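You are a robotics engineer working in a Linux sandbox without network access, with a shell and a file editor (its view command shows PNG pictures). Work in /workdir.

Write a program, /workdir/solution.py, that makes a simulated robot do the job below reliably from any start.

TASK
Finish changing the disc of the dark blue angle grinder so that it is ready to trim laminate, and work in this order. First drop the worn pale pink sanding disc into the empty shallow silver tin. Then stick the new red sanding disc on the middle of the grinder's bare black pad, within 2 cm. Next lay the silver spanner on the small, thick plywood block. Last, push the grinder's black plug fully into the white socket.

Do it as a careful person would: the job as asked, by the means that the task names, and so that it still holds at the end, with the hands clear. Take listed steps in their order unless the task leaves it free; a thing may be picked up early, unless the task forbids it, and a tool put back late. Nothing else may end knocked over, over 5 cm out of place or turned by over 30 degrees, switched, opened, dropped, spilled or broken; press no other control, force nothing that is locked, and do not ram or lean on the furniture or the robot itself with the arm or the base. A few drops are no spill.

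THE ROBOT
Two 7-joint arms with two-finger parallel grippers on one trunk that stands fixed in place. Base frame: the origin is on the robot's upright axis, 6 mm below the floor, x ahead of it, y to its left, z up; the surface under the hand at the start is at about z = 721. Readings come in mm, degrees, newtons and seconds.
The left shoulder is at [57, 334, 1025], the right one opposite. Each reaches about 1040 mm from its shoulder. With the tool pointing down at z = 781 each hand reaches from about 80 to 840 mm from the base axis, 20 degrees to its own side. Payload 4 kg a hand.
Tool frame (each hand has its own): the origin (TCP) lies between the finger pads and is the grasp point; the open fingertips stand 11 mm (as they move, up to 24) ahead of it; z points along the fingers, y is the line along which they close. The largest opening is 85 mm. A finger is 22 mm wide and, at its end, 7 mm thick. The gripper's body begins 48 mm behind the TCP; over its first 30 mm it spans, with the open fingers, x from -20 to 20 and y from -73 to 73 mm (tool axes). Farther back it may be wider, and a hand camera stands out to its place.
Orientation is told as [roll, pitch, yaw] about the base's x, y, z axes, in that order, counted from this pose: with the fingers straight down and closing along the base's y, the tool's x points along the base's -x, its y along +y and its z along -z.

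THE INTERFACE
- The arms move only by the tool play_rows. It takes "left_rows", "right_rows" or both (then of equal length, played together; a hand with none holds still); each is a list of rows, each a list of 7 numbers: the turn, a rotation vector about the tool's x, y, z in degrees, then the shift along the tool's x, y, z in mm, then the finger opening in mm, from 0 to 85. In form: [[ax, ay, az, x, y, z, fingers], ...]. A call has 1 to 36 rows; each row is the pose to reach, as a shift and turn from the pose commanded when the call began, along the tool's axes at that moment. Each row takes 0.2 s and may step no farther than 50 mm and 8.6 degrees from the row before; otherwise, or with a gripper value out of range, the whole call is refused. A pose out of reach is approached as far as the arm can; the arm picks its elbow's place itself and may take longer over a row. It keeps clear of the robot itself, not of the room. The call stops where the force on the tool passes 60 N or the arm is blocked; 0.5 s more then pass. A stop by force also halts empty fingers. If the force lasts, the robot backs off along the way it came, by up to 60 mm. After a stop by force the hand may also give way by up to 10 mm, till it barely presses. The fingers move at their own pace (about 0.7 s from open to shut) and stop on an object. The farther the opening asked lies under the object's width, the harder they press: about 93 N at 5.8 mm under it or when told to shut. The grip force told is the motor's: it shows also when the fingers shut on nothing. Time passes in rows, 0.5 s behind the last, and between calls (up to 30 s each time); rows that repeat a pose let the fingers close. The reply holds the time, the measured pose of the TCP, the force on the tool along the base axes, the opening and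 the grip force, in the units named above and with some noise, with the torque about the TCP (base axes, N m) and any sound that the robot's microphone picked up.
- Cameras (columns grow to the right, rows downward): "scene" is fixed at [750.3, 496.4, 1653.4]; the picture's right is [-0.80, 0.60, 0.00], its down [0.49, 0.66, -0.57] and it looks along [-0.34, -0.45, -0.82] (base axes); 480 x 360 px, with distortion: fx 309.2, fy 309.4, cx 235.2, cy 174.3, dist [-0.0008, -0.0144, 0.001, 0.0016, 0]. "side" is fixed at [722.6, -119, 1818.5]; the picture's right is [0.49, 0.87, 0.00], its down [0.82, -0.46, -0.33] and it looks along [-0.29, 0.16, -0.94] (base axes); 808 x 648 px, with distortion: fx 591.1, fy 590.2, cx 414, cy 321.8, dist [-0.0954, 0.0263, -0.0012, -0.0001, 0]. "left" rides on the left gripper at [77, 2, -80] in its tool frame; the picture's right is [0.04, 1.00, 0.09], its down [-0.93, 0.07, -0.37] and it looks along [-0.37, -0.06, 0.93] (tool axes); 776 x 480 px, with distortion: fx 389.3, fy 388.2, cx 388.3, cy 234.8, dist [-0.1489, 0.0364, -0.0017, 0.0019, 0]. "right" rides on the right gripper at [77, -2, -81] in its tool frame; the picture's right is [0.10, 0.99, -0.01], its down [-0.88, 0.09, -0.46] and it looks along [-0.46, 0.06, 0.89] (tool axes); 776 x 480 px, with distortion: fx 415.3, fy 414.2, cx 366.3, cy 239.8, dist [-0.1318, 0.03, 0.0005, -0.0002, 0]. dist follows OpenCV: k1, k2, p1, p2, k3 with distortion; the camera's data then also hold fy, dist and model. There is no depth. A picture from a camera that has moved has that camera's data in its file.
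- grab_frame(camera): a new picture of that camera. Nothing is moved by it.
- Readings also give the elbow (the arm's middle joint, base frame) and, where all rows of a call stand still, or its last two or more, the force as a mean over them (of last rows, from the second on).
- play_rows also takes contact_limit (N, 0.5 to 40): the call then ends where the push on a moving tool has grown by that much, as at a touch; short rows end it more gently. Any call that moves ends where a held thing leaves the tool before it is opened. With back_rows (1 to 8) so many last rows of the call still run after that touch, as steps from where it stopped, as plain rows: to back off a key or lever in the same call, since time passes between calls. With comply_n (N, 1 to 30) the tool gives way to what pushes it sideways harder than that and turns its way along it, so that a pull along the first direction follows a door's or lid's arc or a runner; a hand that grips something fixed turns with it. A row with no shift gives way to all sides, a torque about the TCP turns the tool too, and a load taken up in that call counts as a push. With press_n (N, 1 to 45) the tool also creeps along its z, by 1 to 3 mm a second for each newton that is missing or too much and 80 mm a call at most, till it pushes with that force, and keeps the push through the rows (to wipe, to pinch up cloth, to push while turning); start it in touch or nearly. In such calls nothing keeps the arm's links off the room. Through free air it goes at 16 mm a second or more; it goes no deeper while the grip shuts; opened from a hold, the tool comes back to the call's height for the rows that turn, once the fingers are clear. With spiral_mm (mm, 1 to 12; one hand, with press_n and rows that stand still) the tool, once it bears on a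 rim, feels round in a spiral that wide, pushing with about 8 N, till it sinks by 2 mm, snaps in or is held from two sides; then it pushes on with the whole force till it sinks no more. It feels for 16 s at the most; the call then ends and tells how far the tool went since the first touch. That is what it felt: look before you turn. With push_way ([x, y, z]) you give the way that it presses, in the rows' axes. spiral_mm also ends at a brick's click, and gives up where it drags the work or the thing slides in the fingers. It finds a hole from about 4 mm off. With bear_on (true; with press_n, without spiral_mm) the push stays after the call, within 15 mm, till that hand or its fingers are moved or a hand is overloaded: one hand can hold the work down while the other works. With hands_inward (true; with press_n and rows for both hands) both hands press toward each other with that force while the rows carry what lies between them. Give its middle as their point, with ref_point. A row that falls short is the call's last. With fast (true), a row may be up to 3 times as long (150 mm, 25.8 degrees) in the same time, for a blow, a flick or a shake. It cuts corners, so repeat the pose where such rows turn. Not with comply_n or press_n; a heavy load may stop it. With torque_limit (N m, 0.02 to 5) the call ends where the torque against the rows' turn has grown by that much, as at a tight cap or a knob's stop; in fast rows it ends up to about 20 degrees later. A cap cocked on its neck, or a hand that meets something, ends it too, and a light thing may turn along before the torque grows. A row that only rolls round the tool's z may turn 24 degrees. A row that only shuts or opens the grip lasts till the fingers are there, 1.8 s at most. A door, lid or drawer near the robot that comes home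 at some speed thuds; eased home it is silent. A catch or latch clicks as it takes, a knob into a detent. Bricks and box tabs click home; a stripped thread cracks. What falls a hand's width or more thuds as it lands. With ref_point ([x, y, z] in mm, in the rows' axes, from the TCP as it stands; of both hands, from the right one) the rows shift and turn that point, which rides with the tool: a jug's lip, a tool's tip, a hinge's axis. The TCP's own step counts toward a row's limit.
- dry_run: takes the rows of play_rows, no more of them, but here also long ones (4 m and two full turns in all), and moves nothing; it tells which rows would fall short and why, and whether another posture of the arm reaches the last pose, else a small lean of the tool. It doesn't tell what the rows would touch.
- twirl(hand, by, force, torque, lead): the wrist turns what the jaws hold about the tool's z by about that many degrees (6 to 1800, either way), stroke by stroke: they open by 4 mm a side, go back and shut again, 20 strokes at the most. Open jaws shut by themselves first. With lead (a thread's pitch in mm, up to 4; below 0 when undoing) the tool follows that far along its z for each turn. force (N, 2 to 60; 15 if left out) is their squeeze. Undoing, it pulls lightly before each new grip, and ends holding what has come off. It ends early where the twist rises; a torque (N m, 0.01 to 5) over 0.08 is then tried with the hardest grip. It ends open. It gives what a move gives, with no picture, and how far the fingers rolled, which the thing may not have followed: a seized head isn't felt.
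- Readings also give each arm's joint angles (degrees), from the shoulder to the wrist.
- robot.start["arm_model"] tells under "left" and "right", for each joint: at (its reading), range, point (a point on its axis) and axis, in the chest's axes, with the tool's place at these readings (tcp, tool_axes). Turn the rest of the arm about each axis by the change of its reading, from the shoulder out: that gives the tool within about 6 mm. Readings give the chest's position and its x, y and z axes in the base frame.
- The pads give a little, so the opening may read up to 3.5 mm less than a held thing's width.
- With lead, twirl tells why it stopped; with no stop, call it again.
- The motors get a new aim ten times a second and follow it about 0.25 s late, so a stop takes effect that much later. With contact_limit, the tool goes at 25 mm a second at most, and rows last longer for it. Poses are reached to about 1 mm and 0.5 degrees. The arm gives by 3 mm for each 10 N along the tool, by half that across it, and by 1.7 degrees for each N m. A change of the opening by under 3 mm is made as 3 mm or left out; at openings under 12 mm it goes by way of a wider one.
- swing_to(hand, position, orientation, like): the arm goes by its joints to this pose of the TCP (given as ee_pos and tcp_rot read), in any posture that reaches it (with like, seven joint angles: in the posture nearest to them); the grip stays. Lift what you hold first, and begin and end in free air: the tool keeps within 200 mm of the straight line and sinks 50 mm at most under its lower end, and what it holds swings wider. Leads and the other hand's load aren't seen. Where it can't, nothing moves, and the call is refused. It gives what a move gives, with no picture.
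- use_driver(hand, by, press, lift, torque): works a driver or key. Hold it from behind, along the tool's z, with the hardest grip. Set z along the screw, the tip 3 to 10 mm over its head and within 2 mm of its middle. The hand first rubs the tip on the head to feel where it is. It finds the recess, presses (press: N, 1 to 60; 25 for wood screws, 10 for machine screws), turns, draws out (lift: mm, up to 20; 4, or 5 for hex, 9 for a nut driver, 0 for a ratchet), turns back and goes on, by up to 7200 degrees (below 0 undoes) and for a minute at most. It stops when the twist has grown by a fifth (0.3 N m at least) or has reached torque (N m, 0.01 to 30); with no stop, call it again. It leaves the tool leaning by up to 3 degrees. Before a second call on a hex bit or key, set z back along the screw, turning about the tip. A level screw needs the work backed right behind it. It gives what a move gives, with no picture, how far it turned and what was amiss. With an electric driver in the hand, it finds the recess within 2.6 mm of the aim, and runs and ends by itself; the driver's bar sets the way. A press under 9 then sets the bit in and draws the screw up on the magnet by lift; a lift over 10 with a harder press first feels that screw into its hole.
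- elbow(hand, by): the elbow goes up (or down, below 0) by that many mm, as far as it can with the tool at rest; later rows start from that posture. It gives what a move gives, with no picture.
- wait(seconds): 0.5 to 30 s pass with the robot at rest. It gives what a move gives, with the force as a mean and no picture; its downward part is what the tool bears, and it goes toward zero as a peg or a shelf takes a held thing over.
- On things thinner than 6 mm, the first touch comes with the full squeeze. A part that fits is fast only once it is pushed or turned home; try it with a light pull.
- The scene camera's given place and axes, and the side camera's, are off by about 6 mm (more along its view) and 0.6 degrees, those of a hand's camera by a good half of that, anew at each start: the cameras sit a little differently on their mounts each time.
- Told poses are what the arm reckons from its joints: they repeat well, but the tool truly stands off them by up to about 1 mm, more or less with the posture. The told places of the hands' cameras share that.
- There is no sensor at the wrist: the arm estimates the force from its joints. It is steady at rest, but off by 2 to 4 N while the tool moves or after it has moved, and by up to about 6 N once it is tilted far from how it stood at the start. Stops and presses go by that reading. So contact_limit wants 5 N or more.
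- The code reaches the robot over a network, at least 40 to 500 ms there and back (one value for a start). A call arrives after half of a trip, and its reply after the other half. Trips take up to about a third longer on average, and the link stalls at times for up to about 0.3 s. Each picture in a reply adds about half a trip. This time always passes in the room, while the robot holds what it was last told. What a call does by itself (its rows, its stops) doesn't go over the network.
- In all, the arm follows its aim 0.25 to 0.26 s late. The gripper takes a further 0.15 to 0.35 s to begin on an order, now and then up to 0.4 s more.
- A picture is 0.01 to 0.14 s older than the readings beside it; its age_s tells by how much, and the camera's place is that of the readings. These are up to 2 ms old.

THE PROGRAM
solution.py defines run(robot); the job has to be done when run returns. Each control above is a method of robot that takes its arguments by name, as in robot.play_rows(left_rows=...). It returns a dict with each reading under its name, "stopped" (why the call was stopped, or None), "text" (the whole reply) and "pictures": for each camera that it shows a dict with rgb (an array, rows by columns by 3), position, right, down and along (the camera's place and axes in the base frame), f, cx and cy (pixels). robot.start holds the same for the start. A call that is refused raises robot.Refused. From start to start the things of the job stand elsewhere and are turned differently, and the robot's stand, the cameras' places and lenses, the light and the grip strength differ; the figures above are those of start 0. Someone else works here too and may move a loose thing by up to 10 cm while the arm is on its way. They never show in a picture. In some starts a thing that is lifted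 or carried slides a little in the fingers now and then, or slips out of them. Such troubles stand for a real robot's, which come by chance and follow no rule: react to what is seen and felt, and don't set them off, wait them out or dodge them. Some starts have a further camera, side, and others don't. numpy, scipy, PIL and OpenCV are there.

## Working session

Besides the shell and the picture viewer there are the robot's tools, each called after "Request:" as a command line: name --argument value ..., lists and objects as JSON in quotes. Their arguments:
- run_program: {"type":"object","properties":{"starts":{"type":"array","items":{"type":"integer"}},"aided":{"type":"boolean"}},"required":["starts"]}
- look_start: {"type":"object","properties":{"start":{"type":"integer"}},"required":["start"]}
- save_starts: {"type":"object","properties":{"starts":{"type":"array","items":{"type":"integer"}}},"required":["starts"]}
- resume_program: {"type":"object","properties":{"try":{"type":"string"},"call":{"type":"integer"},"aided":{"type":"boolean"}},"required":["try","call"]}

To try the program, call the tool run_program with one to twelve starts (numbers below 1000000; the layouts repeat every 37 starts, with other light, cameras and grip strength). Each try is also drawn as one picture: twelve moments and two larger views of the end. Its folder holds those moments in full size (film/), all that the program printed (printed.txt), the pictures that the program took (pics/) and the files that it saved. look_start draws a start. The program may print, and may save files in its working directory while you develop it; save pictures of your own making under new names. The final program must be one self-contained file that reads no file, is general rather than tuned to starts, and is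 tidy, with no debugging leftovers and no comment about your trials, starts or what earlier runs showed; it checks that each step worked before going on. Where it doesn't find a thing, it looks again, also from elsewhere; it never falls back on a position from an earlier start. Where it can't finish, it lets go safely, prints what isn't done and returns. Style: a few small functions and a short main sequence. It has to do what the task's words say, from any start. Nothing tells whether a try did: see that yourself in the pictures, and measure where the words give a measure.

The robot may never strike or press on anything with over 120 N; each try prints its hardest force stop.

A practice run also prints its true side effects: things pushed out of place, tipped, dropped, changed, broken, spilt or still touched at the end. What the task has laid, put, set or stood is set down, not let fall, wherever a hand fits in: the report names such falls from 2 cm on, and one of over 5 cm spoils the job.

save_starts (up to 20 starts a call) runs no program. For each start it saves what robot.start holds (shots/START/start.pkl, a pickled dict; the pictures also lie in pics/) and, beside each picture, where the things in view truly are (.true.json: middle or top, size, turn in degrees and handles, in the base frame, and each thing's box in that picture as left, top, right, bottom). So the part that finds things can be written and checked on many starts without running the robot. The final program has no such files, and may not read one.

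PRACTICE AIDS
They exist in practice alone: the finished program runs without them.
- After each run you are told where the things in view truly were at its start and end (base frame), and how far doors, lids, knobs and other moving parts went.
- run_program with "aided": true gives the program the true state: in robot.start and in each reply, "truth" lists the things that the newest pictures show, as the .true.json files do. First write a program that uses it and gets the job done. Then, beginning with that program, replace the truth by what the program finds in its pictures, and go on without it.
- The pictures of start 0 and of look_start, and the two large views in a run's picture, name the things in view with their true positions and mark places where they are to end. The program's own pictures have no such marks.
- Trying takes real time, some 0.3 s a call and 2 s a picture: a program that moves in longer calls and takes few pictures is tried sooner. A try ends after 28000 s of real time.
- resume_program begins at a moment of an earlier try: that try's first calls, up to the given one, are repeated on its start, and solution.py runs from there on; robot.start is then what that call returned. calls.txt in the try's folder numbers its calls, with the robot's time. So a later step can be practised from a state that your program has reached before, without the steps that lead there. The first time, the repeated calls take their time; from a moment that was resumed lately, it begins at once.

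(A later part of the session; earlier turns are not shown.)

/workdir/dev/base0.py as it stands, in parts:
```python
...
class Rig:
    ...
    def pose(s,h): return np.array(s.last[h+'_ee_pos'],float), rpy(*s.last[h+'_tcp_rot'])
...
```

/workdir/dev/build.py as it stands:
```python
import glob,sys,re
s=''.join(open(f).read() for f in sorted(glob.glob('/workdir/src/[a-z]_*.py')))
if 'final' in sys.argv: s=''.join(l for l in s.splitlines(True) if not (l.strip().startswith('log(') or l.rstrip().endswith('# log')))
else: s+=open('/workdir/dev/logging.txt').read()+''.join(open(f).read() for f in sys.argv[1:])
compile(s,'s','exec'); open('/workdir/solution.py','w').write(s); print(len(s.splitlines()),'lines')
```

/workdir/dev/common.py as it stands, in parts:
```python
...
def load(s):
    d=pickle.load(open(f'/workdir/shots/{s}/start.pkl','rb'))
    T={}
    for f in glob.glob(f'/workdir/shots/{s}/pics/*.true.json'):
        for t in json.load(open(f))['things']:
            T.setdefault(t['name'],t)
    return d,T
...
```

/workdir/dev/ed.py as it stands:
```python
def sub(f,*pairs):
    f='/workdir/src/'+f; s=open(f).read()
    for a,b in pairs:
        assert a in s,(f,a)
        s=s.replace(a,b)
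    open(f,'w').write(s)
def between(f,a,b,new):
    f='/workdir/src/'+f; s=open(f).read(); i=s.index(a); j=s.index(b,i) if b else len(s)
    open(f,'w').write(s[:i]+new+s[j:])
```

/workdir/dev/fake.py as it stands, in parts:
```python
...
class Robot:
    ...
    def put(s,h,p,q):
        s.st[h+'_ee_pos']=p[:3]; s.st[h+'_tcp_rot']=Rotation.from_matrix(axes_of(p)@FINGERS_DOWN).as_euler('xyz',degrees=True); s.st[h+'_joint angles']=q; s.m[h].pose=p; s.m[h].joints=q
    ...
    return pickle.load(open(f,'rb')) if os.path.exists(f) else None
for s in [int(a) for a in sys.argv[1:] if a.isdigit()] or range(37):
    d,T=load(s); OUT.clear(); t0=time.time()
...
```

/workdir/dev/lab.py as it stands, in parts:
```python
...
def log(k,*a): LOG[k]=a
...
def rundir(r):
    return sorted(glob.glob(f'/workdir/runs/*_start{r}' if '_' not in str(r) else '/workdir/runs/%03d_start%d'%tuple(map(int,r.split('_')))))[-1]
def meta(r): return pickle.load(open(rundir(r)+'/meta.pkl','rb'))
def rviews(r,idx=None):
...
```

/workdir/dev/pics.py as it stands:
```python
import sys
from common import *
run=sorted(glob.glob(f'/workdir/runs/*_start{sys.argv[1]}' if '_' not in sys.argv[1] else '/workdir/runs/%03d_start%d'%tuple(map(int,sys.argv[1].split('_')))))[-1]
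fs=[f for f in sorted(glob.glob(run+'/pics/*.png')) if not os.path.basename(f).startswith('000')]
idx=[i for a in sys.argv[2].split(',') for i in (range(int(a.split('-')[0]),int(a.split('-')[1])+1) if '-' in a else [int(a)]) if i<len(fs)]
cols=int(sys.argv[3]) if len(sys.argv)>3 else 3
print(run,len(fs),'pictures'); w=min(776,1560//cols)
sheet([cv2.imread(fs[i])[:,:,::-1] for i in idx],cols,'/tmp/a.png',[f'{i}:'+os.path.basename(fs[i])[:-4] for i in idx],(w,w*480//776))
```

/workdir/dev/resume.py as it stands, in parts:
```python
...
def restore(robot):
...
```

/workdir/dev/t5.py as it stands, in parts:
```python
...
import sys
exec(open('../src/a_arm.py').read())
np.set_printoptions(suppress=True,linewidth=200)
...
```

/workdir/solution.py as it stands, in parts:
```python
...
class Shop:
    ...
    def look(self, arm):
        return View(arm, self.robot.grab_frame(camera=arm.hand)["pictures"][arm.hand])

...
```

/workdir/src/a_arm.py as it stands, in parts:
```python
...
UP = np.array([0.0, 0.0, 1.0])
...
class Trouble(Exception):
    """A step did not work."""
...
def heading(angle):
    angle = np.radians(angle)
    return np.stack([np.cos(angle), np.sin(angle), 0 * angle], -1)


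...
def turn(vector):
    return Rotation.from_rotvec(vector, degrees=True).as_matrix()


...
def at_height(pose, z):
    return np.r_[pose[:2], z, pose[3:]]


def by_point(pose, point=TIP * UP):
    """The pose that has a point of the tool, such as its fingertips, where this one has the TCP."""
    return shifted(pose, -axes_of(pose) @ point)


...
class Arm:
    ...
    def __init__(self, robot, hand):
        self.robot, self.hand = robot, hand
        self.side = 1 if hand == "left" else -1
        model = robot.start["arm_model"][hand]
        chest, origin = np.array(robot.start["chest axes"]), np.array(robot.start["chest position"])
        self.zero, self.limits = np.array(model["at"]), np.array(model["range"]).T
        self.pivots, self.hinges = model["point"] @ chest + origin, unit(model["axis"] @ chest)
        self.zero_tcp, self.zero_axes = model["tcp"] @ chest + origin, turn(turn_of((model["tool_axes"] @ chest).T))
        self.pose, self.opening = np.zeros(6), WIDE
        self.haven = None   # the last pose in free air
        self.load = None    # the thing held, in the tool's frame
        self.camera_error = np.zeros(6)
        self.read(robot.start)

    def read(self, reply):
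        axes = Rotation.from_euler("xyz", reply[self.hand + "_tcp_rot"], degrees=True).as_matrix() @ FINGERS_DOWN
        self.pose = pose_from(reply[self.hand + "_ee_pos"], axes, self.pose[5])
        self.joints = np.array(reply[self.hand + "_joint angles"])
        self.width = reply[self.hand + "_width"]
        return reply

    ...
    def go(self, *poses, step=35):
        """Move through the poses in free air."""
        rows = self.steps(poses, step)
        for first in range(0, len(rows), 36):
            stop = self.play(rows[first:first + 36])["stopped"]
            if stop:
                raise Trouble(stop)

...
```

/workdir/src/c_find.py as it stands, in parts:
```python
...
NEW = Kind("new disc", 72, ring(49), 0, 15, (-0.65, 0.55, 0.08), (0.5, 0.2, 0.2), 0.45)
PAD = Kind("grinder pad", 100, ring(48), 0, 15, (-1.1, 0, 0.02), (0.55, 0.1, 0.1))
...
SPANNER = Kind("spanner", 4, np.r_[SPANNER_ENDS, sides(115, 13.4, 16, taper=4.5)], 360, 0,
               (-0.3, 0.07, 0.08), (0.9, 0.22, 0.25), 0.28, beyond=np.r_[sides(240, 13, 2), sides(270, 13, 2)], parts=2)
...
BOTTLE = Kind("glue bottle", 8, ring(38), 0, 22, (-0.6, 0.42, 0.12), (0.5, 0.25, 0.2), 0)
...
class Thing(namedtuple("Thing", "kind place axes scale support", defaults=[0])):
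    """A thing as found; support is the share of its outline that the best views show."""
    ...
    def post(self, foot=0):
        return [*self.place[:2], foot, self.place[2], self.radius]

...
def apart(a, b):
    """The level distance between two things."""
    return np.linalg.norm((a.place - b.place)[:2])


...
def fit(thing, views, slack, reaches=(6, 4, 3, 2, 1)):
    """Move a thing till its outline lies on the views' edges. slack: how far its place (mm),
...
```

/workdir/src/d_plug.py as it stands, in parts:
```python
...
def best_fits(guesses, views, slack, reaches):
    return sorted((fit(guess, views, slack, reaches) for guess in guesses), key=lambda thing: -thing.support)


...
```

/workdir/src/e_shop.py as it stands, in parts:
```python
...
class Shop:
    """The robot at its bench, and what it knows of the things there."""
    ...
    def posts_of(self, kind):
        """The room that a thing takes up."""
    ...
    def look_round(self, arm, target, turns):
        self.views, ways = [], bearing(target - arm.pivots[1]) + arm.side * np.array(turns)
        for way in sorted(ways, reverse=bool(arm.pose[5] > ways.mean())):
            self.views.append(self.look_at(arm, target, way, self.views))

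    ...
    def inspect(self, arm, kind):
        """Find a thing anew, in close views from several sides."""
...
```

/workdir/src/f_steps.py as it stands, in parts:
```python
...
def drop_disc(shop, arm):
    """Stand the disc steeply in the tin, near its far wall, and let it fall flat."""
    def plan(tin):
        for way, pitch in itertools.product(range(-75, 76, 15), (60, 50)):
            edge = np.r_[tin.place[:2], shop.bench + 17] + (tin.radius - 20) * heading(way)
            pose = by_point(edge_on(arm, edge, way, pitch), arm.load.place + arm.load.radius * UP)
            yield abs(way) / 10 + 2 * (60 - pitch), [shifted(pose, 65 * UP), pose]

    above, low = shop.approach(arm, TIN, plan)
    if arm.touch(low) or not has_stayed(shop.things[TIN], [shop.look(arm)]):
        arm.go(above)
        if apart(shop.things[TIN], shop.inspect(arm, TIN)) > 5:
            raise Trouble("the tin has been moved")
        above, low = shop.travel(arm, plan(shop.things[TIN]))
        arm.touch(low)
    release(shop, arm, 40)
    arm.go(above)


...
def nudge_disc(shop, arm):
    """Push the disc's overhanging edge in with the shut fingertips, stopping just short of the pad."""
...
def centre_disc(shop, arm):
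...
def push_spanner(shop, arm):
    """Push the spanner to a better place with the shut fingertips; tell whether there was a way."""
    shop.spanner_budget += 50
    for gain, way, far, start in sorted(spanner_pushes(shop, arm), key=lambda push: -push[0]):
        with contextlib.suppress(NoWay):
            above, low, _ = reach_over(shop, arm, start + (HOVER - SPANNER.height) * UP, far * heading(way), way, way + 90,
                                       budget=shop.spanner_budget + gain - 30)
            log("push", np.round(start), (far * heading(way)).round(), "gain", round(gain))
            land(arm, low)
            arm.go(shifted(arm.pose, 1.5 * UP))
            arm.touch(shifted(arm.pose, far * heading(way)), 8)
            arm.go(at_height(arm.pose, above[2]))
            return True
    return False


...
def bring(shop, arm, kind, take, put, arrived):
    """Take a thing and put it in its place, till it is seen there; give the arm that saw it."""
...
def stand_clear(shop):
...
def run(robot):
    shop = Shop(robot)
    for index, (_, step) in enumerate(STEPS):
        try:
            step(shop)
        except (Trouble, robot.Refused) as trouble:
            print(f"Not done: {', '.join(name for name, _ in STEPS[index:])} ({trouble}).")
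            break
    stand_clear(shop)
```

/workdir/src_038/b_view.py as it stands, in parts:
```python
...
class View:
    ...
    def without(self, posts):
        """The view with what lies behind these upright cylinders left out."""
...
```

```bash
cd /workdir; cp -r src src_051; awk '/pressed/{p=1} p' runs/051_start114/log.txt | grep -v "find spanner\|cost [0-9] \|cost [0-9][0-9] " | cut -c1-175 | head -50; echo; grep -A22 "on pad" runs/051_start118/log.txt | awk '/on pad/{n++} n>=2' | grep -v "find spanner" | cut -c1-175 | head -36
```

```text
  370 c155 p56 pressed [  7.80939375  -0.00250143 -22.37313148  -0.05342541  -2.30966012   0.15885201]
  389 c161 p57 choose left [660.  36. 936.  11.  -2.  80.] cost 130 gap 16 (18) play 15
  394 c163 p58 choose left [ 559.   69. 1087.    0.  -20.    0.] cost 136 gap 22 (6) play 26
  403 c166 p59 TROUBLE spanner the left arm has no free way there
  408 c169 p59 choose left [836.  63. 902.  12. -39. -15.] cost 152 gap 9 (17) play 18
  415 c170 p59 push [851.  67. 802.] [-54.   8.  -0.] gain 47
  425 c172 p59    . left [835.4  62.4 824.4  11.8 -38.7 -14.7] w 0.0 F [-2.2, -1.3, 0.7]  stopped in row 14 (left hand): the force on the tool changed by as much as was asked;
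  425 c172 p59 land True -0.1
  440 c178 p60 choose left [661.  40. 936.  11.  -2.  80.] cost 136 gap 13 (18) play 16
  445 c180 p61 choose left [ 560.   72. 1087.    0.  -20.    0.] cost 186 gap 21 (6) play 25
  455 c184 p63 choose left [ 737.  337. 1087.  -17.  -10.  300.] cost 128 gap 34 (18) play 12
  469 c187 p64 choose left [ 623.   24. 1087.    7.  -19.   20.] cost 245 gap 33 (18) play 22
  486 c191 p65 TROUBLE spanner the left arm has no free way there
  494 c196 p65 choose left [875.  37. 902.  12. -39. 165.] cost 134 gap 8 (18) play 11
  501 c197 p65 push [890.  42. 802.] [-89.  12.  -0.] gain 31
  511 c199 p65    . left [875.6  37.2 824.7  12.3 -38.8 165.4] w 0.0 F [-0.4, -0.2, 0.7]  stopped in row 14 (left hand): the force on the tool changed by as much as was asked;
  511 c199 p65 land True -0.5
  524 c203 p65 choose left [ 623.   17. 1087.    7.  -19.   20.] cost 146 gap 6 (18) play 22
  531 c205 p66 choose left [ 736.  330. 1087.  -17.  -10.  300.] cost 128 gap 28 (18) play 13
  544 c208 p67 choose left [ 736.  330. 1087.  -17.  -10.  300.] cost 200 gap 38 (18) play 14
  550 c211 p68 TROUBLE spanner the left arm has no free way there
  558 c215 p68 choose left [878. 215. 901. -41. -30. 152.] cost 134 gap 15 (14) play 14
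  566 c216 p68 push [889. 200. 802.] [-33. -44.  -0.] gain 45
  576 c218 p68    . left [878.2 215.2 822.7 -41.3 -29.8 151.9] w 0.0 F [-1.9, -1.0, -0.2]  stopped in row 13 (left hand): the force on the tool changed by as much as was asked
  576 c218 p68 land True 0.0
  587 c222 p68 TROUBLE spanner the left arm has no free way there
  600 c226 p68 choose left [878. 215. 901. -41. -30. 152.] cost 128 gap 15 (14) play 34
  603 c227 p68 push [889. 200. 802.] [-33. -44.  -0.] gain 45
  613 c229 p68    . left [877.4 215.6 822.7 -41.3 -29.9 152. ] w 0.0 F [-2.4, -1.3, -0.1]  stopped in row 14 (left hand): the force on the tool changed by as much as was asked
  613 c229 p68 land True 0.0
  624 c233 p68 TROUBLE spanner the left arm has no free way there
  637 c237 p68 choose left [878. 215. 901. -41. -30. 152.] cost 128 gap 15 (14) play 34
  640 c238 p68 push [889. 200. 802.] [-33. -44.  -0.] gain 45
  650 c240 p68    . left [878.2 215.7 822.4 -41.5 -29.8 152. ] w 0.0 F [-2.6, -1.0, -0.5]  stopped in row 14 (left hand): the force on the tool changed by as much as was asked
  650 c240 p68 land True 0.3
  661 c244 p68 TROUBLE spanner the left arm has no free way there
  674 c248 p68 choose left [878. 215. 901. -41. -30. 152.] cost 128 gap 15 (14) play 34
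  676 c249 p68 push [889. 200. 802.] [-33. -44.  -0.] gain 45
  686 c251 p68    . left [878.2 215.8 822.6 -41.4 -29.8 152. ] w 0.0 F [-2.2, 1.1, 0.2]  stopped in row 14 (left hand): the force on the tool changed by as much as was asked; 
  686 c251 p68 land True 0.1
  697 c255 p68 TROUBLE spanner the left arm has no free way there
  710 c259 p68 choose left [878. 215. 901. -41. -30. 152.] cost 128 gap 15 (14) play 34
  712 c260 p68 push [889. 200. 802.] [-33. -44.  -0.] gain 45
  723 c262 p68    . left [878.4 215.4 822.7 -41.3 -30.  152.2] w 0.0 F [-2.1, -1.8, 0.2]  stopped in row 14 (left hand): the force on the tool changed by as much as was asked;
  723 c262 p68 land True 0.0
  734 c266 p68 TROUBLE spanner the left arm has no free way there
  747 c270 p68 choose left [878. 215. 901. -41. -30. 152.] cost 128 gap 15 (14) play 34
  750 c271 p68 push [889. 200. 802.] [-33. -44.  -0.] gain 45
  760 c273 p68    . left [877.9 215.4 822.8 -41.3 -30.  152.2] w 0.0 F [-3.0, -1.0, 1.6]  stopped in row 13 (left hand): the force on the tool changed by as much as was asked;
  760 c273 p68 land True -0.1

  254 c105 p35 on pad [11.4 -3.4  3. ]
  257 c106 p35 choose left [747. 318. 874. -22.  -6. 165.] cost 122 gap 3 (15) play 26
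  268 c109 p35    . left [731.3 323.1 815.4 -22.4  -6.7 165.2] w 0.0 F [1.5, -0.2, -0.3]  stopped in row 13 (left hand): the force on the tool changed by as much as was asked;
  273 c111 p35 choose left [715. 390. 970.  -4.   2. 240.] cost 113 gap 1 (18) play 16
  278 c113 p36 choose left [ 594.  257. 1038.    3.   -4.   40.] cost 39 gap 26 (18) play 30
  287 c115 p37 choose left [568. 329. 946.   0. -20.   0.] cost 16 gap 24 (18) play 17
  291 c117 p38 find new disc 3 [678.2 332.1 798.1] 0.68 0.95 scale 0.93
  294 c118 p38 choose left [750. 333. 874. -10.   0. 177.] cost 108 gap -1 (15) play 21
  312 c123 p38 choose left [713. 393. 971.  -4.   2. 240.] cost 66 gap 11 (18) play 17
  317 c125 p39 choose left [578. 276. 959.  -4.  -1. 100.] cost 43 gap 14 (18) play 31
  324 c127 p40 choose left [608. 332. 971.   0.  -5.   0.] cost 5 gap 18 (18) play 12
  329 c129 p41 find new disc 3 [672.4 333.6 797.6] 0.59 0.90 scale 0.94
  332 c130 p41 choose left [675. 338. 913. -10.   6. 240.] cost 26 gap 18 (18) play 19
  354 c134 p41    . left [676.1 337.8 823.6 -10.5   5.7 239.7] w 0.0 F [1.1, -1.0, 2.6]  stopped in row 15 (left hand): the force on the tool changed by as much as was asked; 
  354 c134 p41 land True -0.2
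  357 c136 p41    . left [682.9 338.8 816.2 -10.1   3.7 239.6] w 0.0 F [1.6, -0.1, 35.0] click 
  357 c136 p41 pressed [  7.99864508   0.87223698 -25.17744392   0.29908294  -2.2509217   -0.42372631]
  359 c137 p41 choose left [ 420.  480. 1140.    0.   -0.   70.] cost 0 gap 31 (18) play 25
  370 c140 p41 choose left [712.  -3. 892.  -9.  -5. 120.] cost 25 gap 61 (5) play 19
  376 c142 p42 choose left [647. -29. 880.   3.  -4.  40.] cost 4 gap 80 (5) play 27
  381 c144 p43 choose left [635.  40. 880.  -2.  -5. -20.] cost 5 gap 31 (18) play 24
```

```bash
cd /workdir; for f in runs/0{29,34,38,51}_*/log.txt; do echo -n "$(basename $(dirname $f) | sed 's/start//') $(grep "on pad" $f | tail -n +2 | sed 's/.*on pad//' | tr -s ' ' | tr '\n' ' ')| "; done; echo; grep -B12 "c105 p35 on pad" runs/051_start118/log.txt | cut -c1-170
```

```text
029_40  [-0.7 0.5 -0.7] | 029_74  [-2.6 -1.6 3.1] | 029_75  [-1.3 1.5 4.8] | 029_76  [12.7 -6.3 3.2] | 029_78  [ 2.5 -2.4 1.4] | 029_80  [ 9.6 -0.4 2.5] | 029_81  [ 8.7 -2.9 2.7] | 029_82  [-1.8 0.5 3.8] | 029_84  [-0.6 -1.9 3.8] | 029_86  [-8.6 3.5 3.2] | 029_87  [-2.3 -0.8 1.4] | 029_88  [ 4.1 -1.1 3.8] | 034_75  [-4.4 0.5 7.3] | 034_76  [13.5 -4.3 3.3] | 034_77  [-5.8 -1. 7.4] | 034_89  [-1.6 -0.9 3.6] | 034_90  [1.2 0.4 3.1] | 034_91  [-27.8 2. 4.2] | 034_92  [-12.7 5.4 3.8] | 034_93  [-1.3 -0.4 3. ] | 034_94  [-0.8 -0.4 2.3] | 034_95  [-1.5 -0. 2.1] | 034_98  [-0.7 2.7 4.1] | 034_99  [-0.2 -0.8 3.2] | 038_100  [-4.7 -1.4 4.7] | 038_101  [10.7 -1.4 2.1] | 038_102  [-0.3 -1. 2.9] | 038_103  [-0.9 -0.3 1.9] | 038_104  [-1.3 0.3 2.9] | 038_105  [4.6 0.4 1.8] | 038_106  [ 1.9 -1.7 5. ] | 038_107  [-0.4 0.9 3.1] | 038_108  [-3.8 2.1 4.3] | 038_109  [ 4.7 -1.6 1.9] | 038_110  [-2.7 0.6 3.6] | 038_135  [-2.2 -1.4 2.3] | 051_111  [-5.3 1.5 3.1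] | 051_112  [-3.2 0.4 2.7] | 051_113  [ 1.3 -0.7 2.8] | 051_114  [-2. -1. 2.7] | 051_115  [-1.3 -0.1 3. ] | 051_116  [-1.8 0.4 2. ] | 051_117  [-5.2 1.4 2.7] | 051_118  [11.4 -3.4 3. ] | 051_119  [-10.4 5.2 2.5] | 051_120  [-15.6 5.9 3.8] | 051_121  [14.8 -3.5 1.5] | 051_122  [-7. 3.6 3.6] | 
  187 c79 p30 on pad [-152.2 -284.4  -27.7]
  189 c80 p30 choose left [484. 140. 903. -71. -26.  20.] cost 131 gap 3 (6) play 18
  195 c82 p31 stayed new disc [-0.1 -0.5] 0.99
  201 c85 p31    grasp [498.8  97.2 793.  -71.2 -25.2  19.8] w 1.2
  209 c89 p31    grasp [498.5  97.5 792.7 -71.4 -26.1  20.2] w 1.2
  211 c90 p31 choose left [636. 345. 907. -22. -61.  70.] cost 46 gap 7 (7) play 12
  219 c92 p31    load [671.1 332.7 890.4] w 1.2
  219 c92 p32 stayed grinder pad [1.7 0.3] 0.73
  231 c98 p32 choose left [ 707.  303. 1081.   -6.   -8.  140.] cost 33 gap 25 (18) play 21
  237 c100 p33 choose left [605. 309. 992.   2.  -5.  20.] cost 44 gap 18 (18) play 8
  243 c102 p34 choose left [636. 393. 992.  -4.  -3. 300.] cost 37 gap 20 (18) play 36
  254 c105 p35 find new disc 3 [680.5 329.2 797.2] 0.68 0.94 scale 0.94
  254 c105 p35 on pad [11.4 -3.4  3. ]
```

```bash
cd /workdir/dev; python3 pics.py 51_118 31,32,34,35,38,40 3
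```

```text
/workdir/runs/051_start118 62 pictures
```

View /tmp/a.png

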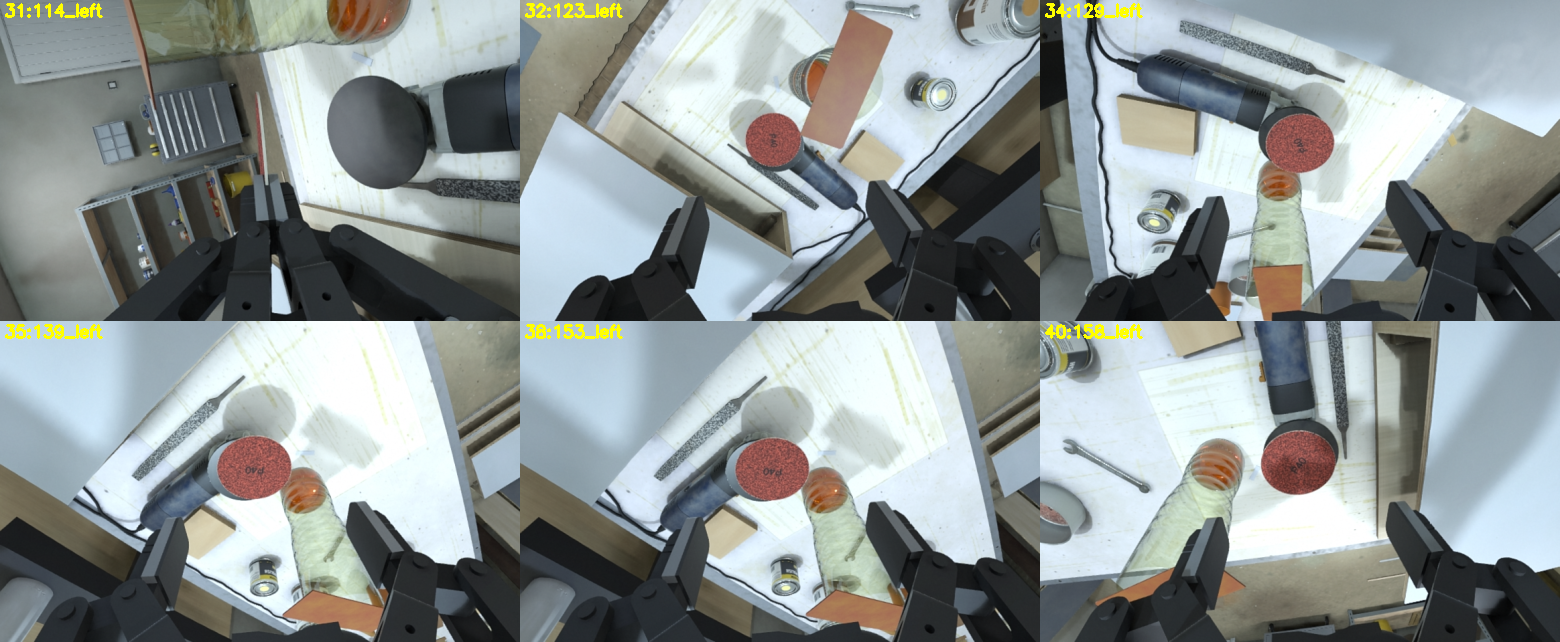

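```bash
cd /workdir/dev; sed -n 30,60p lab.py | cut -c1-220; cat > t_pad.py <<'EOF'
exec(open('/workdir/dev/lab.py').read())
import re
TR={'51_118':(660,338),'38_101':(707,413),'51_119':(731,442),'51_120':(681,352),'51_121':(658,362),'51_122':(681,441),'51_111':(616,422),'51_113':(660,334),'51_115':(715,324)}
for r,tr in TR.items():
    S=meta(r); L=open(rundir(r)+'/log.txt').read()
    ps=sorted({int(m) for m in re.findall(r'p(\d+) find new disc 3',L)})[1:]
    for p in ps:
        V=rviews(r,range(p-3,p)); th=S[p]['things']
        pad=Thing(PAD,*th['grinder pad']); disc=Thing(NEW,*th['new disc'])
        W=[v.without([np.add(disc.post(disc.place[2]),[0,0,0,0,1])]) for v in V]
        out=[]
        for vs in (V,W):
            f=fit(pad,vs,[10,10,0,0,0,0,0.01]); out.append(((f.place[:2]-tr).round(1),round(f.support,2)))
        print(r,p,'old',(pad.place[:2]-tr).round(1),'disc',(disc.place[:2]-tr).round(1),*out)
EOF
python3 t_pad.py 2>&1 | tail -30
```

```text
    im=cv2.warpAffine(v.rgb,np.array([[k,0,out/2-k*u],[0,k,out/2-k*w]]),(out,out),flags=cv2.INTER_CUBIC)
    P,_,off,st=trace_edges(f,v,1)
    for p,o,a in zip((v.project(P)-[u,w])*k+out/2,off,st): cv2.circle(im,(int(p[0]+.5),int(p[1]+.5)),1,(0,255,0) if a>.5 and abs(o)<1.2 else (255,0,0),-1)
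    return im
def rundir(r):
    return sorted(glob.glob(f'/workdir/runs/*_start{r}' if '_' not in str(r) else '/workdir/runs/%03d_start%d'%tuple(map(int,r.split('_')))))[-1]
def meta(r): return pickle.load(open(rundir(r)+'/meta.pkl','rb'))
def rviews(r,idx=None):
    run=rundir(r); S=meta(r)
    fs=[f for f in sorted(glob.glob(run+'/pics/*.png'),key=lambda f:int(os.path.basename(f).split('_')[0])) if not os.path.basename(f).startswith('000')]
    V=[]
    for i in (range(len(S)) if idx is None else idx):
        p=S[i]; a=FA(p['hand']); a.pose=p['pose']; a.width=p['width']
        a.camera_error=next((q['err'] for q in S[i:] if q['hand']==p['hand'] and q['bench']),p['err'])
        p['rgb']=cv2.imread(fs[i])[:,:,::-1].copy(); v=View(a,p); v.rgb=p['rgb']; v.truth=p['truth']; v.pose=p['pose']; v.pic=p; v.i=i; V.append(v)
    return V
def rect(v,place,axes,half,pitch):
    y,x=np.mgrid[half[1]:-half[1]:-pitch,-half[0]:half[0]:pitch]
    P=place+x[...,None]*axes[:,0]+y[...,None]*axes[:,1]
    return cv2.remap(v.rgb,v.project(P).astype(np.float32),None,cv2.INTER_CUBIC)
51_118 35 old [ 9.1 -5.4] disc [20.5 -8.8] (array([ 8.5, -5.6]), np.float64(0.61)) (array([ 8.6, -5.7]), np.float64(0.38))
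51_118 38 old [ 9.1 -5.4] disc [18.2 -5.9] (array([ 5.6, -2.5]), np.float64(0.65)) (array([ 5.3, -2.4]), np.float64(0.42))
51_118 41 old [ 9.1 -5.4] disc [12.4 -4.4] (array([13.7, -3.9]), np.float64(0.57)) (array([ 5.9, -3.5]), np.float64(0.06))
38_101 35 old [ 3.4 -0.8] disc [14.1 -2.2] (array([ 2.4, -0.9]), np.float64(0.62)) (array([ 2.4, -1. ]), np.float64(0.39))
38_101 38 old [ 3.4 -0.8] disc [ 9.5 -0.9] (array([8.2, 0.8]), np.float64(0.52)) (array([-1.5,  0.3]), np.float64(0.38))
51_119 35 old [-1.   1.5] disc [-11.4   6.7] (array([-1.4,  1.1]), np.float64(0.61)) (array([-1. ,  1.2]), np.float64(0.38))
51_119 38 old [-1.   1.5] disc [-3.   2.4] (array([-1. ,  2.1]), np.float64(0.64)) (array([-0.6,  1.6]), np.float64(0.01))
51_120 35 old [-0.1 -0.5] disc [-15.6   5.5] (array([ 0.4, -0.6]), np.float64(0.65)) (array([ 0.5, -0.6]), np.float64(0.47))
51_120 38 old [-0.1 -0.5] disc [0.2 0. ] (array([0.1, 0.6]), np.float64(0.66)) (array([-0.1, -0.5]), np.float64(0.0))
51_121 35 old [0.1 1.3] disc [14.8 -2.1] (array([0.3, 0.7]), np.float64(0.63)) (array([0.1, 0.7]), np.float64(0.41))
51_121 38 old [0.1 1.3] disc [2.1 1.3] (array([2.5, 0.9]), np.float64(0.72)) (array([0.1, 1.3]), np.float64(0.0))
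51_122 35 old [-0.1  1.5] disc [-7.1  5. ] (array([-0.1,  0.7]), np.float64(0.66)) (array([0.3, 0.6]), np.float64(0.36))
51_111 35 old [0.9 2.6] disc [-4.3  4.1] (array([0.4, 1.3]), np.float64(0.67)) (array([0.8, 1.2]), np.float64(0.28))
51_113 35 old [1.2 0.2] disc [ 2.5 -0.5] (array([2.8, 0.8]), np.float64(0.7)) (array([1.2, 0.2]), np.float64(0.0))
51_115 35 old [0.9 1.1] disc [-0.4  1. ] (array([-0.5,  0.4]), np.float64(0.7)) (array([0.9, 1.1]), np.float64(0.0))
```

```bash
cd /workdir/dev; cat > t_pad.py <<'EOF'
exec(open('/workdir/dev/lab.py').read())
import re
for r in '51_118 38_101 51_119 51_120 51_121 34_91 34_92 34_76'.split():
    S=meta(r); L=open(rundir(r)+'/log.txt').read()
    ps=sorted({int(m) for m in re.findall(r'p(\d+) find new disc 3',L)})[1:]
    laid=Thing(NEW,*S[ps[0]]['things']['new disc']); p=ps[-1]
    V=rviews(r,range(p-3,p)); th=S[p]['things']
    pad=Thing(PAD,*th['grinder pad']); disc=Thing(NEW,*th['new disc'])
    W=[v.without([np.add(disc.post(disc.place[2]),[0,0,0,0,1])]) for v in V]
    f=fit(pad._replace(place=pad.place+disc.place-laid.place),W,[20,20,1,0,0,0,.01],(5,3,2,1))
    worst=max(fit(pad._replace(place=disc.place-2*UP+22*heading(a)),W,[20,20,1,0,0,0,.01],(5,3,2,1)).support for a in range(0,360,20))
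    print(r,'laid',round(apart(laid,pad)),'now',round(apart(disc,pad)),'dragged',round(apart(disc,f)),round(f.support,2),'worst at 22',round(worst,2))
EOF
python3 t_pad.py 2>&1 | tail -30
```

```text
51_118 laid 12 now 3 dragged 13 0.38 worst at 22 0.18
38_101 laid 11 now 6 dragged 11 0.37 worst at 22 0.17
51_119 laid 12 now 2 dragged 12 0.05 worst at 22 0.14
51_120 laid 17 now 1 dragged 17 0.03 worst at 22 0.11
51_121 laid 15 now 2 dragged 16 0.11 worst at 22 0.12
34_91 laid 28 now 1 dragged 29 0.09 worst at 22 0.18
34_92 laid 14 now 5 dragged 6 0.11 worst at 22 0.17
34_76 laid 14 now 1 dragged 13 0.11 worst at 22 0.17
```

```bash
cd /workdir/dev && cat > /tmp/e6.py <<'EOF'
from ed import *
between('d_plug.py','def find_stand','def has_stayed','''def rim_under(disc, guesses, views):
    """The best fit for a round thing whose rim shows from under a disc."""
    views = [view.without([np.add(disc.post(disc.place[2]), [0, 0, 0, 0, 1])]) for view in views]
    return best_fits(guesses, views, [20, 20, 1, 0, 0, 0, 0.01], (5, 3, 2, 1))[0]


def find_stand(disc, views):
    """The tin that a disc lies on: a narrow one hidden under the new disc, a wider one under the worn."""
    if disc.kind is NEW:
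        return disc._replace(scale=0.73 * disc.scale)
    return rim_under(disc, [disc._replace(place=disc.place + 20 * way, scale=1.09 * disc.scale)
                            for way in heading(np.arange(0, 360, 20))], views)


''')
between('f_steps.py','def centre_disc','def press_disc','''def centre_disc(shop, arm):
    """Nudge the disc to the middle. Where the pad's rim still shows as before, the grinder has slid along."""
    pad = shop.things[PAD]
    disc = laid = shop.things[NEW]
    with contextlib.suppress(NoWay):
        for _ in range(3):
            if apart(disc, pad) > 12:
                nudge_disc(shop, arm)
                disc = shop.inspect(arm, NEW)
    dragged = rim_under(disc, [pad._replace(place=pad.place + disc.place - laid.place)], shop.views)
    log("centred", round(apart(disc, pad)), round(apart(disc, dragged)), round(dragged.support, 2))
    if apart(disc, dragged if dragged.support > 0.28 else pad) > 19.5:
        raise Trouble("the disc is not in the middle of the pad")


''')
EOF
PYTHONPATH=. python3 /tmp/e6.py; python3 build.py
cat > t_stuck.py <<'EOF'
src=open('/workdir/dev/fake.py').read()
exec(src[:src.index('for s in [int(a)')])
VERB=True
def state(r,i):
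    S=meta(r); p=S[i]; d0=dict(load(0)[0]); rob=Robot(d0); shop=Shop(rob); shop.bench=p['bench']
    K={k.name:k for k in globals().values() if isinstance(k,Kind)}
    shop.things={K[n]:Thing(K[n],*t) for n,t in p['things'].items()}; shop.stands={K[n]:Thing(K[n],*t) for n,t in p['stands'].items()}; shop.scale=shop.things[PAD].scale
    for a in shop.arms:
        st=p['arms'][a.hand]; rob.put(a.hand,st[0],st[4]); a.pose=st[0]; a.read(rob.st)
    shop.look=lambda arm:Thing(0,by_point(arm.pose,[-77,0,80])[:3],0,0)
    return shop
if __name__=='__main__':
    shop=state('51_114',67); arm=shop.left
    shop.things[SPANNER]=shop.things[SPANNER]._replace(place=np.array([823,112,806.]),axes=turn(UP*-127.))
    shop.spanner_budget=190
    print(shop.posts_of(BOTTLE))
    push_spanner(shop,arm); print(arm.pose.round(),arm.joints.round())
    sys.argv.append('-x')
    shop.look_round(arm,np.array([823,112,806.]),(0,70,140))
EOF
python3 t_stuck.py 2>&1 | cut -c1-200 | tail -20
```

```text
1286 lines
[[np.float64(694.9726807258731), np.float64(174.2597552627178), np.float64(797.5), np.float64(1105.0509672213307), np.float64(50.52623032921863)], [np.float64(694.9726807258731), np.float64(174.259755
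   reach_over choose left [880. 218. 905. -35. -34. 147.] cost 113 gap 13 (17) play 20
[847. 174. 905. -35. -34. 147.] [-18.  63. -41.  62.  -3.  29.  42.]
285 options {(755.0, 112.0), (910.0, -39.0), (1015.0, 273.0), (761.0, 100.0), (649.0, 112.0), (784.0, 221.0), (802.0, 172.0), (771.0, 68.0), (736.0, -39.0), (885.0, 124.0), (771.0, 22.0), (891.0, 112.
hopes [ 77.  91. 105. 109. 110. 147. 171. 256.]
   route -25.19054412841797 26.08632705306607
      leg 0 [847. 174. 905. -35. -34. 147.] gap,ball,post (-3, 7, 18) [ 695.  174. 1061. 1111.   79.] miss 0 [-18.  63. -41.  62.  -3.  29.  42.] minq2 63
      leg 1 [847. 174. 905. -35. -34. 147.] gap,ball,post (-3, 7, 18) [ 695.  174. 1061. 1111.   79.] miss 0 [-18.  63. -41.  62.  -3.  29.  42.] minq2 63
      leg 2 [ 694.  336. 1091.  -17.  -10.  300.] gap,ball,post (-12, 6, 18) [ 695.  174. 1061. 1111.   79.] miss 0 [  -8.   41.    6.   42.  -23.   91. -110.] minq2 41
      leg 3 [ 694.  336. 1091.  -17.  -10.  300.] gap,ball,post (48, 9, 18) [ 695.  174. 1061. 1111.   79.] miss 0 [  -8.   41.    6.   42.  -23.   91. -110.] minq2 41
      leg 4 [ 694.  336. 1091.  -17.  -10.  300.] gap,ball,post (48, 9, 18) [ 695.  174. 1061. 1111.   79.] miss 0 [  -8.   41.    6.   42.  -23.   91. -110.] minq2 41
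```

```bash
cd /workdir/dev && cat > /tmp/e7.py <<'EOF'
from ed import *
sub('f_steps.py',('''            arm.go(at_height(arm.pose, above[2]))
''','''            arm.go(above)
'''))
EOF
PYTHONPATH=. python3 /tmp/e7.py; sed -n 208,213p ../runs/051_start114/calls.txt; cat > /tmp/body3.txt <<'EOF'
def run(robot):
    shop=restore(robot); shop.spanner_budget=190
    try: bring(shop, shop.left, SPANNER, take_spanner, lay_spanner, on_block); print('done')
    except Trouble as t: print('FAILED',t)
    stand_clear(shop)
EOF
python3 resume.py 51_114 67 /tmp/body3.txt
```

```text
208 544.4 s grab_frame
209 547.0 s play_rows
210 547.3 s grab_frame
211 550.5 s play_rows
212 552.8 s play_rows
213 553.8 s play_rows
1305 lines
```

Request:
resume_program --try "051_start114" --call 211

```text
start 114: the program ran to its end; ended at 726 s after 50 calls; force stops 0; side effects: none; picture: runs/052_start114/film.png
truly, at the start (base frame, mm): used sanding disc middle [591.0, -128.0, 923.0], turned 93.0 degrees; shallow tin middle [796.0, -109.0, 825.0], turned -94.0 degrees; new coarse disc middle [570.0, 77.0, 878.0], turned 93.0 degrees; grinder pad face top [747.0, 400.0, 904.0], turned 93.0 degrees; spanner middle [819.0, 72.0, 802.0], turned -96.0 degrees; plywood block middle [508.0, 190.0, 807.0], turned -176.0 degrees; grinder plug middle [503.0, -249.0, 821.0], turned 51.0 degrees; socket middle [459.0, -459.0, 832.0], turned 93.0 degrees; glue spreader middle [695.0, 175.0, 1098.0], turned 164.0 degrees; wood stain tin middle [614.0, -121.0, 860.0], turned 93.0 degrees; small wax polish tin middle [570.0, 77.0, 838.0], turned 93.0 degrees; claw hammer middle [643.0, -449.0, 814.0], turned 100.0 degrees; grinder cord middle [455.0, 258.0, 806.0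]; cut-off glue bottle middle [695.0, 175.0, 948.0], turned 139.0 degrees
truly, at the end (base frame, mm): used sanding disc middle [794.0, -106.0, 803.0], turned 99.0 degrees; shallow tin middle [796.0, -109.0, 825.0], turned -94.0 degrees; new coarse disc middle [745.0, 398.0, 905.0], turned 61.0 degrees; grinder pad face top [747.0, 400.0, 904.0], turned 92.0 degrees; spanner middle [505.0, 187.0, 820.0], turned -175.0 degrees; plywood block middle [508.0, 190.0, 807.0], turned -176.0 degrees; grinder plug middle [503.0, -249.0, 821.0], turned 51.0 degrees; socket middle [459.0, -459.0, 832.0], turned 93.0 degrees; angle grinder middle [620.0, 393.0, 836.0], turned 3.0 degrees; grinder cord middle [455.0, 258.0, 806.0]; grinder switch middle [646.0, 358.0, 830.0], slid to 0.0 (shut 0.0, open 12.0); claw hammer middle [643.0, -449.0, 814.0], turned 100.0 degrees; glue spreader middle [695.0, 175.0, 1098.0], turned 164.0 degrees; grinder pad middle [747.0, 400.0, 898.0], turned to -1.2 degrees (shut 0.0, open 360.0); flat file middle [683.0, 519.0, 800.0], turned -174.0 degrees
truly, parts that move: grinder switch slides from 0 (shut) to 12 (open) mm: 0 at the start, 0 to 0 on the way, 0 at the end; grinder pad turns from 0 (shut) to 360 (open) degrees: 0 at the start, -1.2 to 0 on the way, -1.2 at the end
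spanner the left arm has no free way there
done
```

```bash
cd /workdir; grep -v "find spanner\|cost [0-9] \|cost [0-9][0-9] " runs/052_start114/log.txt | cut -c1-150 | head -30; diff -r src src_051 | head -70; grep -B8 -A3 "missed the spanner" runs/051_start119/log.txt | grep -v "find spanner" | cut -c1-160
```

```text
  553 c1 p0 choose left [ 623.   17. 1087.    7.  -19.   20.] cost 123 gap 37 (18) play 22
  566 c4 p1 choose left [ 736.  330. 1087.  -17.  -10.  300.] cost 128 gap 28 (18) play 13
  579 c7 p2 choose left [ 736.  330. 1087.  -17.  -10.  300.] cost 200 gap 38 (18) play 13
  586 c10 p3 TROUBLE spanner the left arm has no free way there
  593 c14 p3 choose left [877. 212. 902. -35. -20. 151.] cost 137 gap 14 (18) play 4
  600 c15 p3 push [885. 198. 802.] [-32. -45.   0.] gain 45
  611 c17 p3    . left [877.2 212.7 824.3 -35.3 -19.7 150.8] w 0.0 F [-0.7, -0.6, 0.8]  stopped in row 14 (left hand): the force on the tool changed b
  611 c17 p3 land True -0.0
  623 c21 p3 choose left [ 691.  333. 1087.  -17.  -10.  300.] cost 180 gap 6 (18) play 24
  644 c26 p5 choose left [ 562.  109. 1087.    0.  -20.    0.] cost 117 gap 21 (18) play 29
  653 c29 p6 choose left [797.  71. 914.  35. -33.  51.] cost 173 gap -1 (6) play 9
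  659 c31 p7 stayed spanner [2.3 5.2] 0.39
  671 c33 p7    . left [797.   70.6 823.6  35.5 -32.7  51.4] w 31.9 F [-0.7, -1.7, 3.1]  stopped in row 14 (left hand): the force on the tool changed 
  671 c33 p7 land True 0.3
  673 c34 p7    grasp [797.   70.6 823.8  35.4 -32.7  51.4] w 13.9
  675 c35 p7 choose left [491. 184. 930.  10. -48.  -0.] cost 217 gap -3 (6) play 8
  690 c37 p7    load [508.9 189.9 909.3] w 13.9
  690 c37 p8 stayed plywood block [2.1 1.9] 0.56
  701 c39 p8    . left [489.9 184.3 843.9   9.9 -47.9  -0.4] w 13.9 F [-0.4, -0.7, 1.1]  stopped in row 10 (left hand): the force on the tool changed 
  701 c39 p8 land True -3.5
  721 c49 p11 stayed plywood block [0.3 0.8] 0.86
  721 c49 p11 on block [-3.  -0.8  5.5]
diff -r src/d_plug.py src_051/d_plug.py
83,88d82
< def rim_under(disc, guesses, views):
<     """The best fit for a round thing whose rim shows from under a disc."""
<     views = [view.without([np.add(disc.post(disc.place[2]), [0, 0, 0, 0, 1])]) for view in views]
<     return best_fits(guesses, views, [20, 20, 1, 0, 0, 0, 0.01], (5, 3, 2, 1))[0]
< 
< 
93,94c87,89
<     return rim_under(disc, [disc._replace(place=disc.place + 20 * way, scale=1.09 * disc.scale)
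<                             for way in heading(np.arange(0, 360, 20))], views)
---
>     views = [view.without([np.add(disc.post(disc.place[2]), [0, 0, 0, 0, 1])]) for view in views]
>     guesses = (disc._replace(place=disc.place + 20 * way, scale=1.09 * disc.scale) for way in heading(np.arange(0, 360, 20)))
>     return best_fits(guesses, views, [20, 20, 1, 0, 0, 0, 0.01], (5, 3, 2, 1))[0]
diff -r src/f_steps.py src_051/f_steps.py
151,153d150
<     """Nudge the disc to the middle. Where the pad's rim still shows as before, the grinder has slid along."""
<     pad = shop.things[PAD]
<     disc = laid = shop.things[NEW]
156c153
<             if apart(disc, pad) > 12:
---
>             if apart(shop.things[NEW], shop.things[PAD]) > 8:
158,161c155,156
<                 disc = shop.inspect(arm, NEW)
<     dragged = rim_under(disc, [pad._replace(place=pad.place + disc.place - laid.place)], shop.views)
<     log("centred", round(apart(disc, pad)), round(apart(disc, dragged)), round(dragged.support, 2))
<     if apart(disc, dragged if dragged.support > 0.28 else pad) > 19.5:
---
>                 shop.inspect(arm, NEW)
>     if apart(shop.things[NEW], shop.things[PAD]) > 19:
214c209
<             arm.go(above)
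---
>             arm.go(at_height(arm.pose, above[2]))
  376 c133 p41 choose left [786. 138. 883.   6. -11.  29.] cost 25 gap 19 (0) play 10
  380 c135 p42 stayed spanner [ 1.4 -0.6] 0.56
  393 c137 p42    . left [786.3 137.8 790.9   5.9 -10.8  28.9] w 31.6 F [0.1, 0.8, -0.2]  stopped in row 14 (left hand): the force on the tool changed by as muc
  393 c137 p42 land True 1.6
  395 c138 p42    grasp [785.8 137.8 791.4   5.9 -10.9  28.9] w 0.0
  395 c138 p42 TROUBLE spanner the fingers missed the spanner
  402 c141 p42 choose left [720. 140. 944.   0.  -5.   0.] cost 8 gap 22 (18) play 22
  406 c143 p43 choose left [704.  68. 920.  13. -15.  40.] cost 24 gap 41 (18) play 37
  410 c145 p44 choose left [782.  79. 947.  -6. -18. 160.] cost 46 gap 72 (5) play 29
```

```bash
cd /workdir; grep -A14 "missed the spanner" runs/051_start119/log.txt | grep "find spanner" | head -2 | cut -c1-120; grep "grasp" runs/051_start119/log.txt | tail -3; cp -r src src_053; python3 dev/build.py final; python3 -m pyflakes solution.py 2>&1 | head; grep -n "log(\|# log\|debug\|note\b\|open(\|print(" solution.py; awk 'length>125' solution.py | wc -l; head -16 solution.py
```

```text
  417 c147 p45 find spanner 3 [809.8  67.3 771. ] 0.43 0.50 scale 0.99
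  417 c147 p45 find spanner 3 [786.5  65.9 788.9] 0.24 0.29 scale 1.01
  395 c138 p42    grasp [785.8 137.8 791.4   5.9 -10.9  28.9] w 0.0
  457 c159 p49    grasp [803.6  62.8 792.8  10.  -21.8  30.9] w 13.2
  570 c197 p61    grasp [ 461.1 -281.   814.9   -8.     6.4 -304.4] w 37.2
1231 lines
python3.13: No module named pyflakes
284:        logs = np.log(cv2.GaussianBlur(picture["rgb"].astype(np.float32), (0, 0), 0.7) + 15)
287:        logs = np.minimum(logs - white, np.log(np.float32(270)) - white.max())
485:        colour = np.log(colour + 0.03)
1147:    """After trouble: note a lost load, free the fingers and return to free air."""
1229:            print(f"Not done: {', '.join(name for name, _ in STEPS[index:])} ({trouble}).")
5
import contextlib
import copy
import itertools
from collections import namedtuple
from dataclasses import dataclass

import cv2
import numpy as np
from scipy import ndimage, optimize, signal
from scipy.spatial.transform import Rotation

UP = np.array([0.0, 0.0, 1.0])
FINGERS_DOWN = np.diag([-1.0, 1.0, -1.0])
WIDE = 85.0     # largest opening of the fingers, mm
TIP = 24.0      # nearly shut fingertips stand this far ahead of the TCP
ELBOW_OUT = [-30, 28, -75, 85, 28, 90, 135]
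```

```bash
cd /workdir/dev && cat > /tmp/e8.py <<'EOF'
from ed import *
sub('a_arm.py',('import contextlib\nimport copy','''"""Change the grinder's disc, lay the spanner on the block and plug the grinder in.

Things are found by their outlines and colours in the hand cameras' pictures, moves are
planned round what was found, and each step is checked by another look.
"""
import contextlib
import copy'''),
('ndimage, optimize, signal','ndimage, optimize'),
('''        self.haven = None   # the last pose in free air
        self.load = None    # the thing held, in the tool's frame
''','''        self.haven = None       # the last pose in free air
        self.load = None        # the thing held, in the tool's frame
        self.taken_at = None    # the pose in which it was gripped
'''))
sub('f_steps.py',('''        except (Trouble, robot.Refused) as trouble:
            print(''','''        except Exception as trouble:
            print('''))
EOF
PYTHONPATH=. python3 /tmp/e8.py; cd ..; python3 dev/build.py final; grep -c "signal\." solution.py; awk 'length>121 {print NR": "length": "$0}' solution.py; python3 - <<'EOF'
import ast,collections
t=ast.parse(open('/workdir/solution.py').read())
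loads=collections.Counter(n.id for n in ast.walk(t) if isinstance(n,ast.Name) and isinstance(n.ctx,ast.Load))+collections.Counter(n.attr for n in ast.walk(t) if isinstance(n,ast.Attribute) and isinstance(n.ctx,ast.Load))
for n in ast.walk(t):
    if isinstance(n,(ast.FunctionDef,ast.ClassDef)) and not loads[n.name] and not n.name.startswith('__'): print('unused def',n.name)
    if isinstance(n,ast.FunctionDef):
        l={m.id for m in ast.walk(n) if isinstance(m,ast.Name) and isinstance(m.ctx,ast.Load)}
        s={m.id for m in ast.walk(n) if isinstance(m,ast.Name) and isinstance(m.ctx,ast.Store)}|{a.arg for a in n.args.args}
        if s-l-{'_','self'}: print(n.name,s-l-{'_','self'})
for n in t.body:
    if isinstance(n,ast.Assign) and not loads[n.targets[0].id]: print('unused const',n.targets[0].id)
EOF
```

```text
1237 lines
0
193: 123:         balls = np.r_[half, half * [1, -1, 1, 1], [[0, 0, -145, 46], [0, 0, -200, 48], [0, 0, -255, 48], [77, 0, -90, 28]]]
217: 128:                 gap = np.minimum(gap, (gaps(centres, posts) - radii[:, None]).min(1) + at_start[:, None] - 10 * (leg < TRANSIT))
476: 123:     scales = np.multiply(size, [0.95, 1, 1.05] if kind in (PLUG, SPANNER) else [1]) if size else [0.92, 0.96, 1, 1.05, 1.1]
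700: 129:         tall = [self.posts_of(other)[0] for other in self.things if other is not kind and (other.height > 50 or other is BOTTLE)]
786: 123:         yield from (match.place for match in search(kind, views, last, (200, 200), heights, scale) if match.support > 0.05)
928: 127:     return apart(disc, shop.things[TIN]) < 130 and disc.place[2] < shop.bench + 35 and apart(disc, shop.recheck(arm, TIN)) < 35
939: 122:             lowered = by_point(edge_on(arm, far - 2 * radius * heading(way) + 12 * UP, way, pitch), [0, arm.side * 7, 13])
940: 131:             yield abs(way + 10) / 4 + pitch - 25, [shifted(landed, 70 * UP), landed, lowered, shifted(lowered, -30 * heading(way))]
1001: 123:         beside, *overhead = room(shop, arm, middle + np.outer([0, 120, 200, 280], UP + 0.5 * unit(arm.pivots[1] - middle)))
1006: 125:     for (lever, aslant), far in itertools.product([(0, 0), (0, 180), *itertools.product((0, -55, 55), (90, -90))], (45, 80)):
1008: 123:         start = spanner.place + spanner.scale * (lever * spanner.axes[:, 0] - (30 if aslant % 180 else 106) * heading(way))
1022: 123:             above, low, _ = reach_over(shop, arm, start + (HOVER - SPANNER.height) * UP, far * heading(way), way, way + 90,
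1089: 129:                 yield cost, [shifted(back, 70 * UP), back, pose, at_height(pose, shop.bench + 170), shifted(over, 60 * UP), over]
lay_disc {'above'}
on_pad {'arm'}
in_socket {'arm'}
unused def run
```

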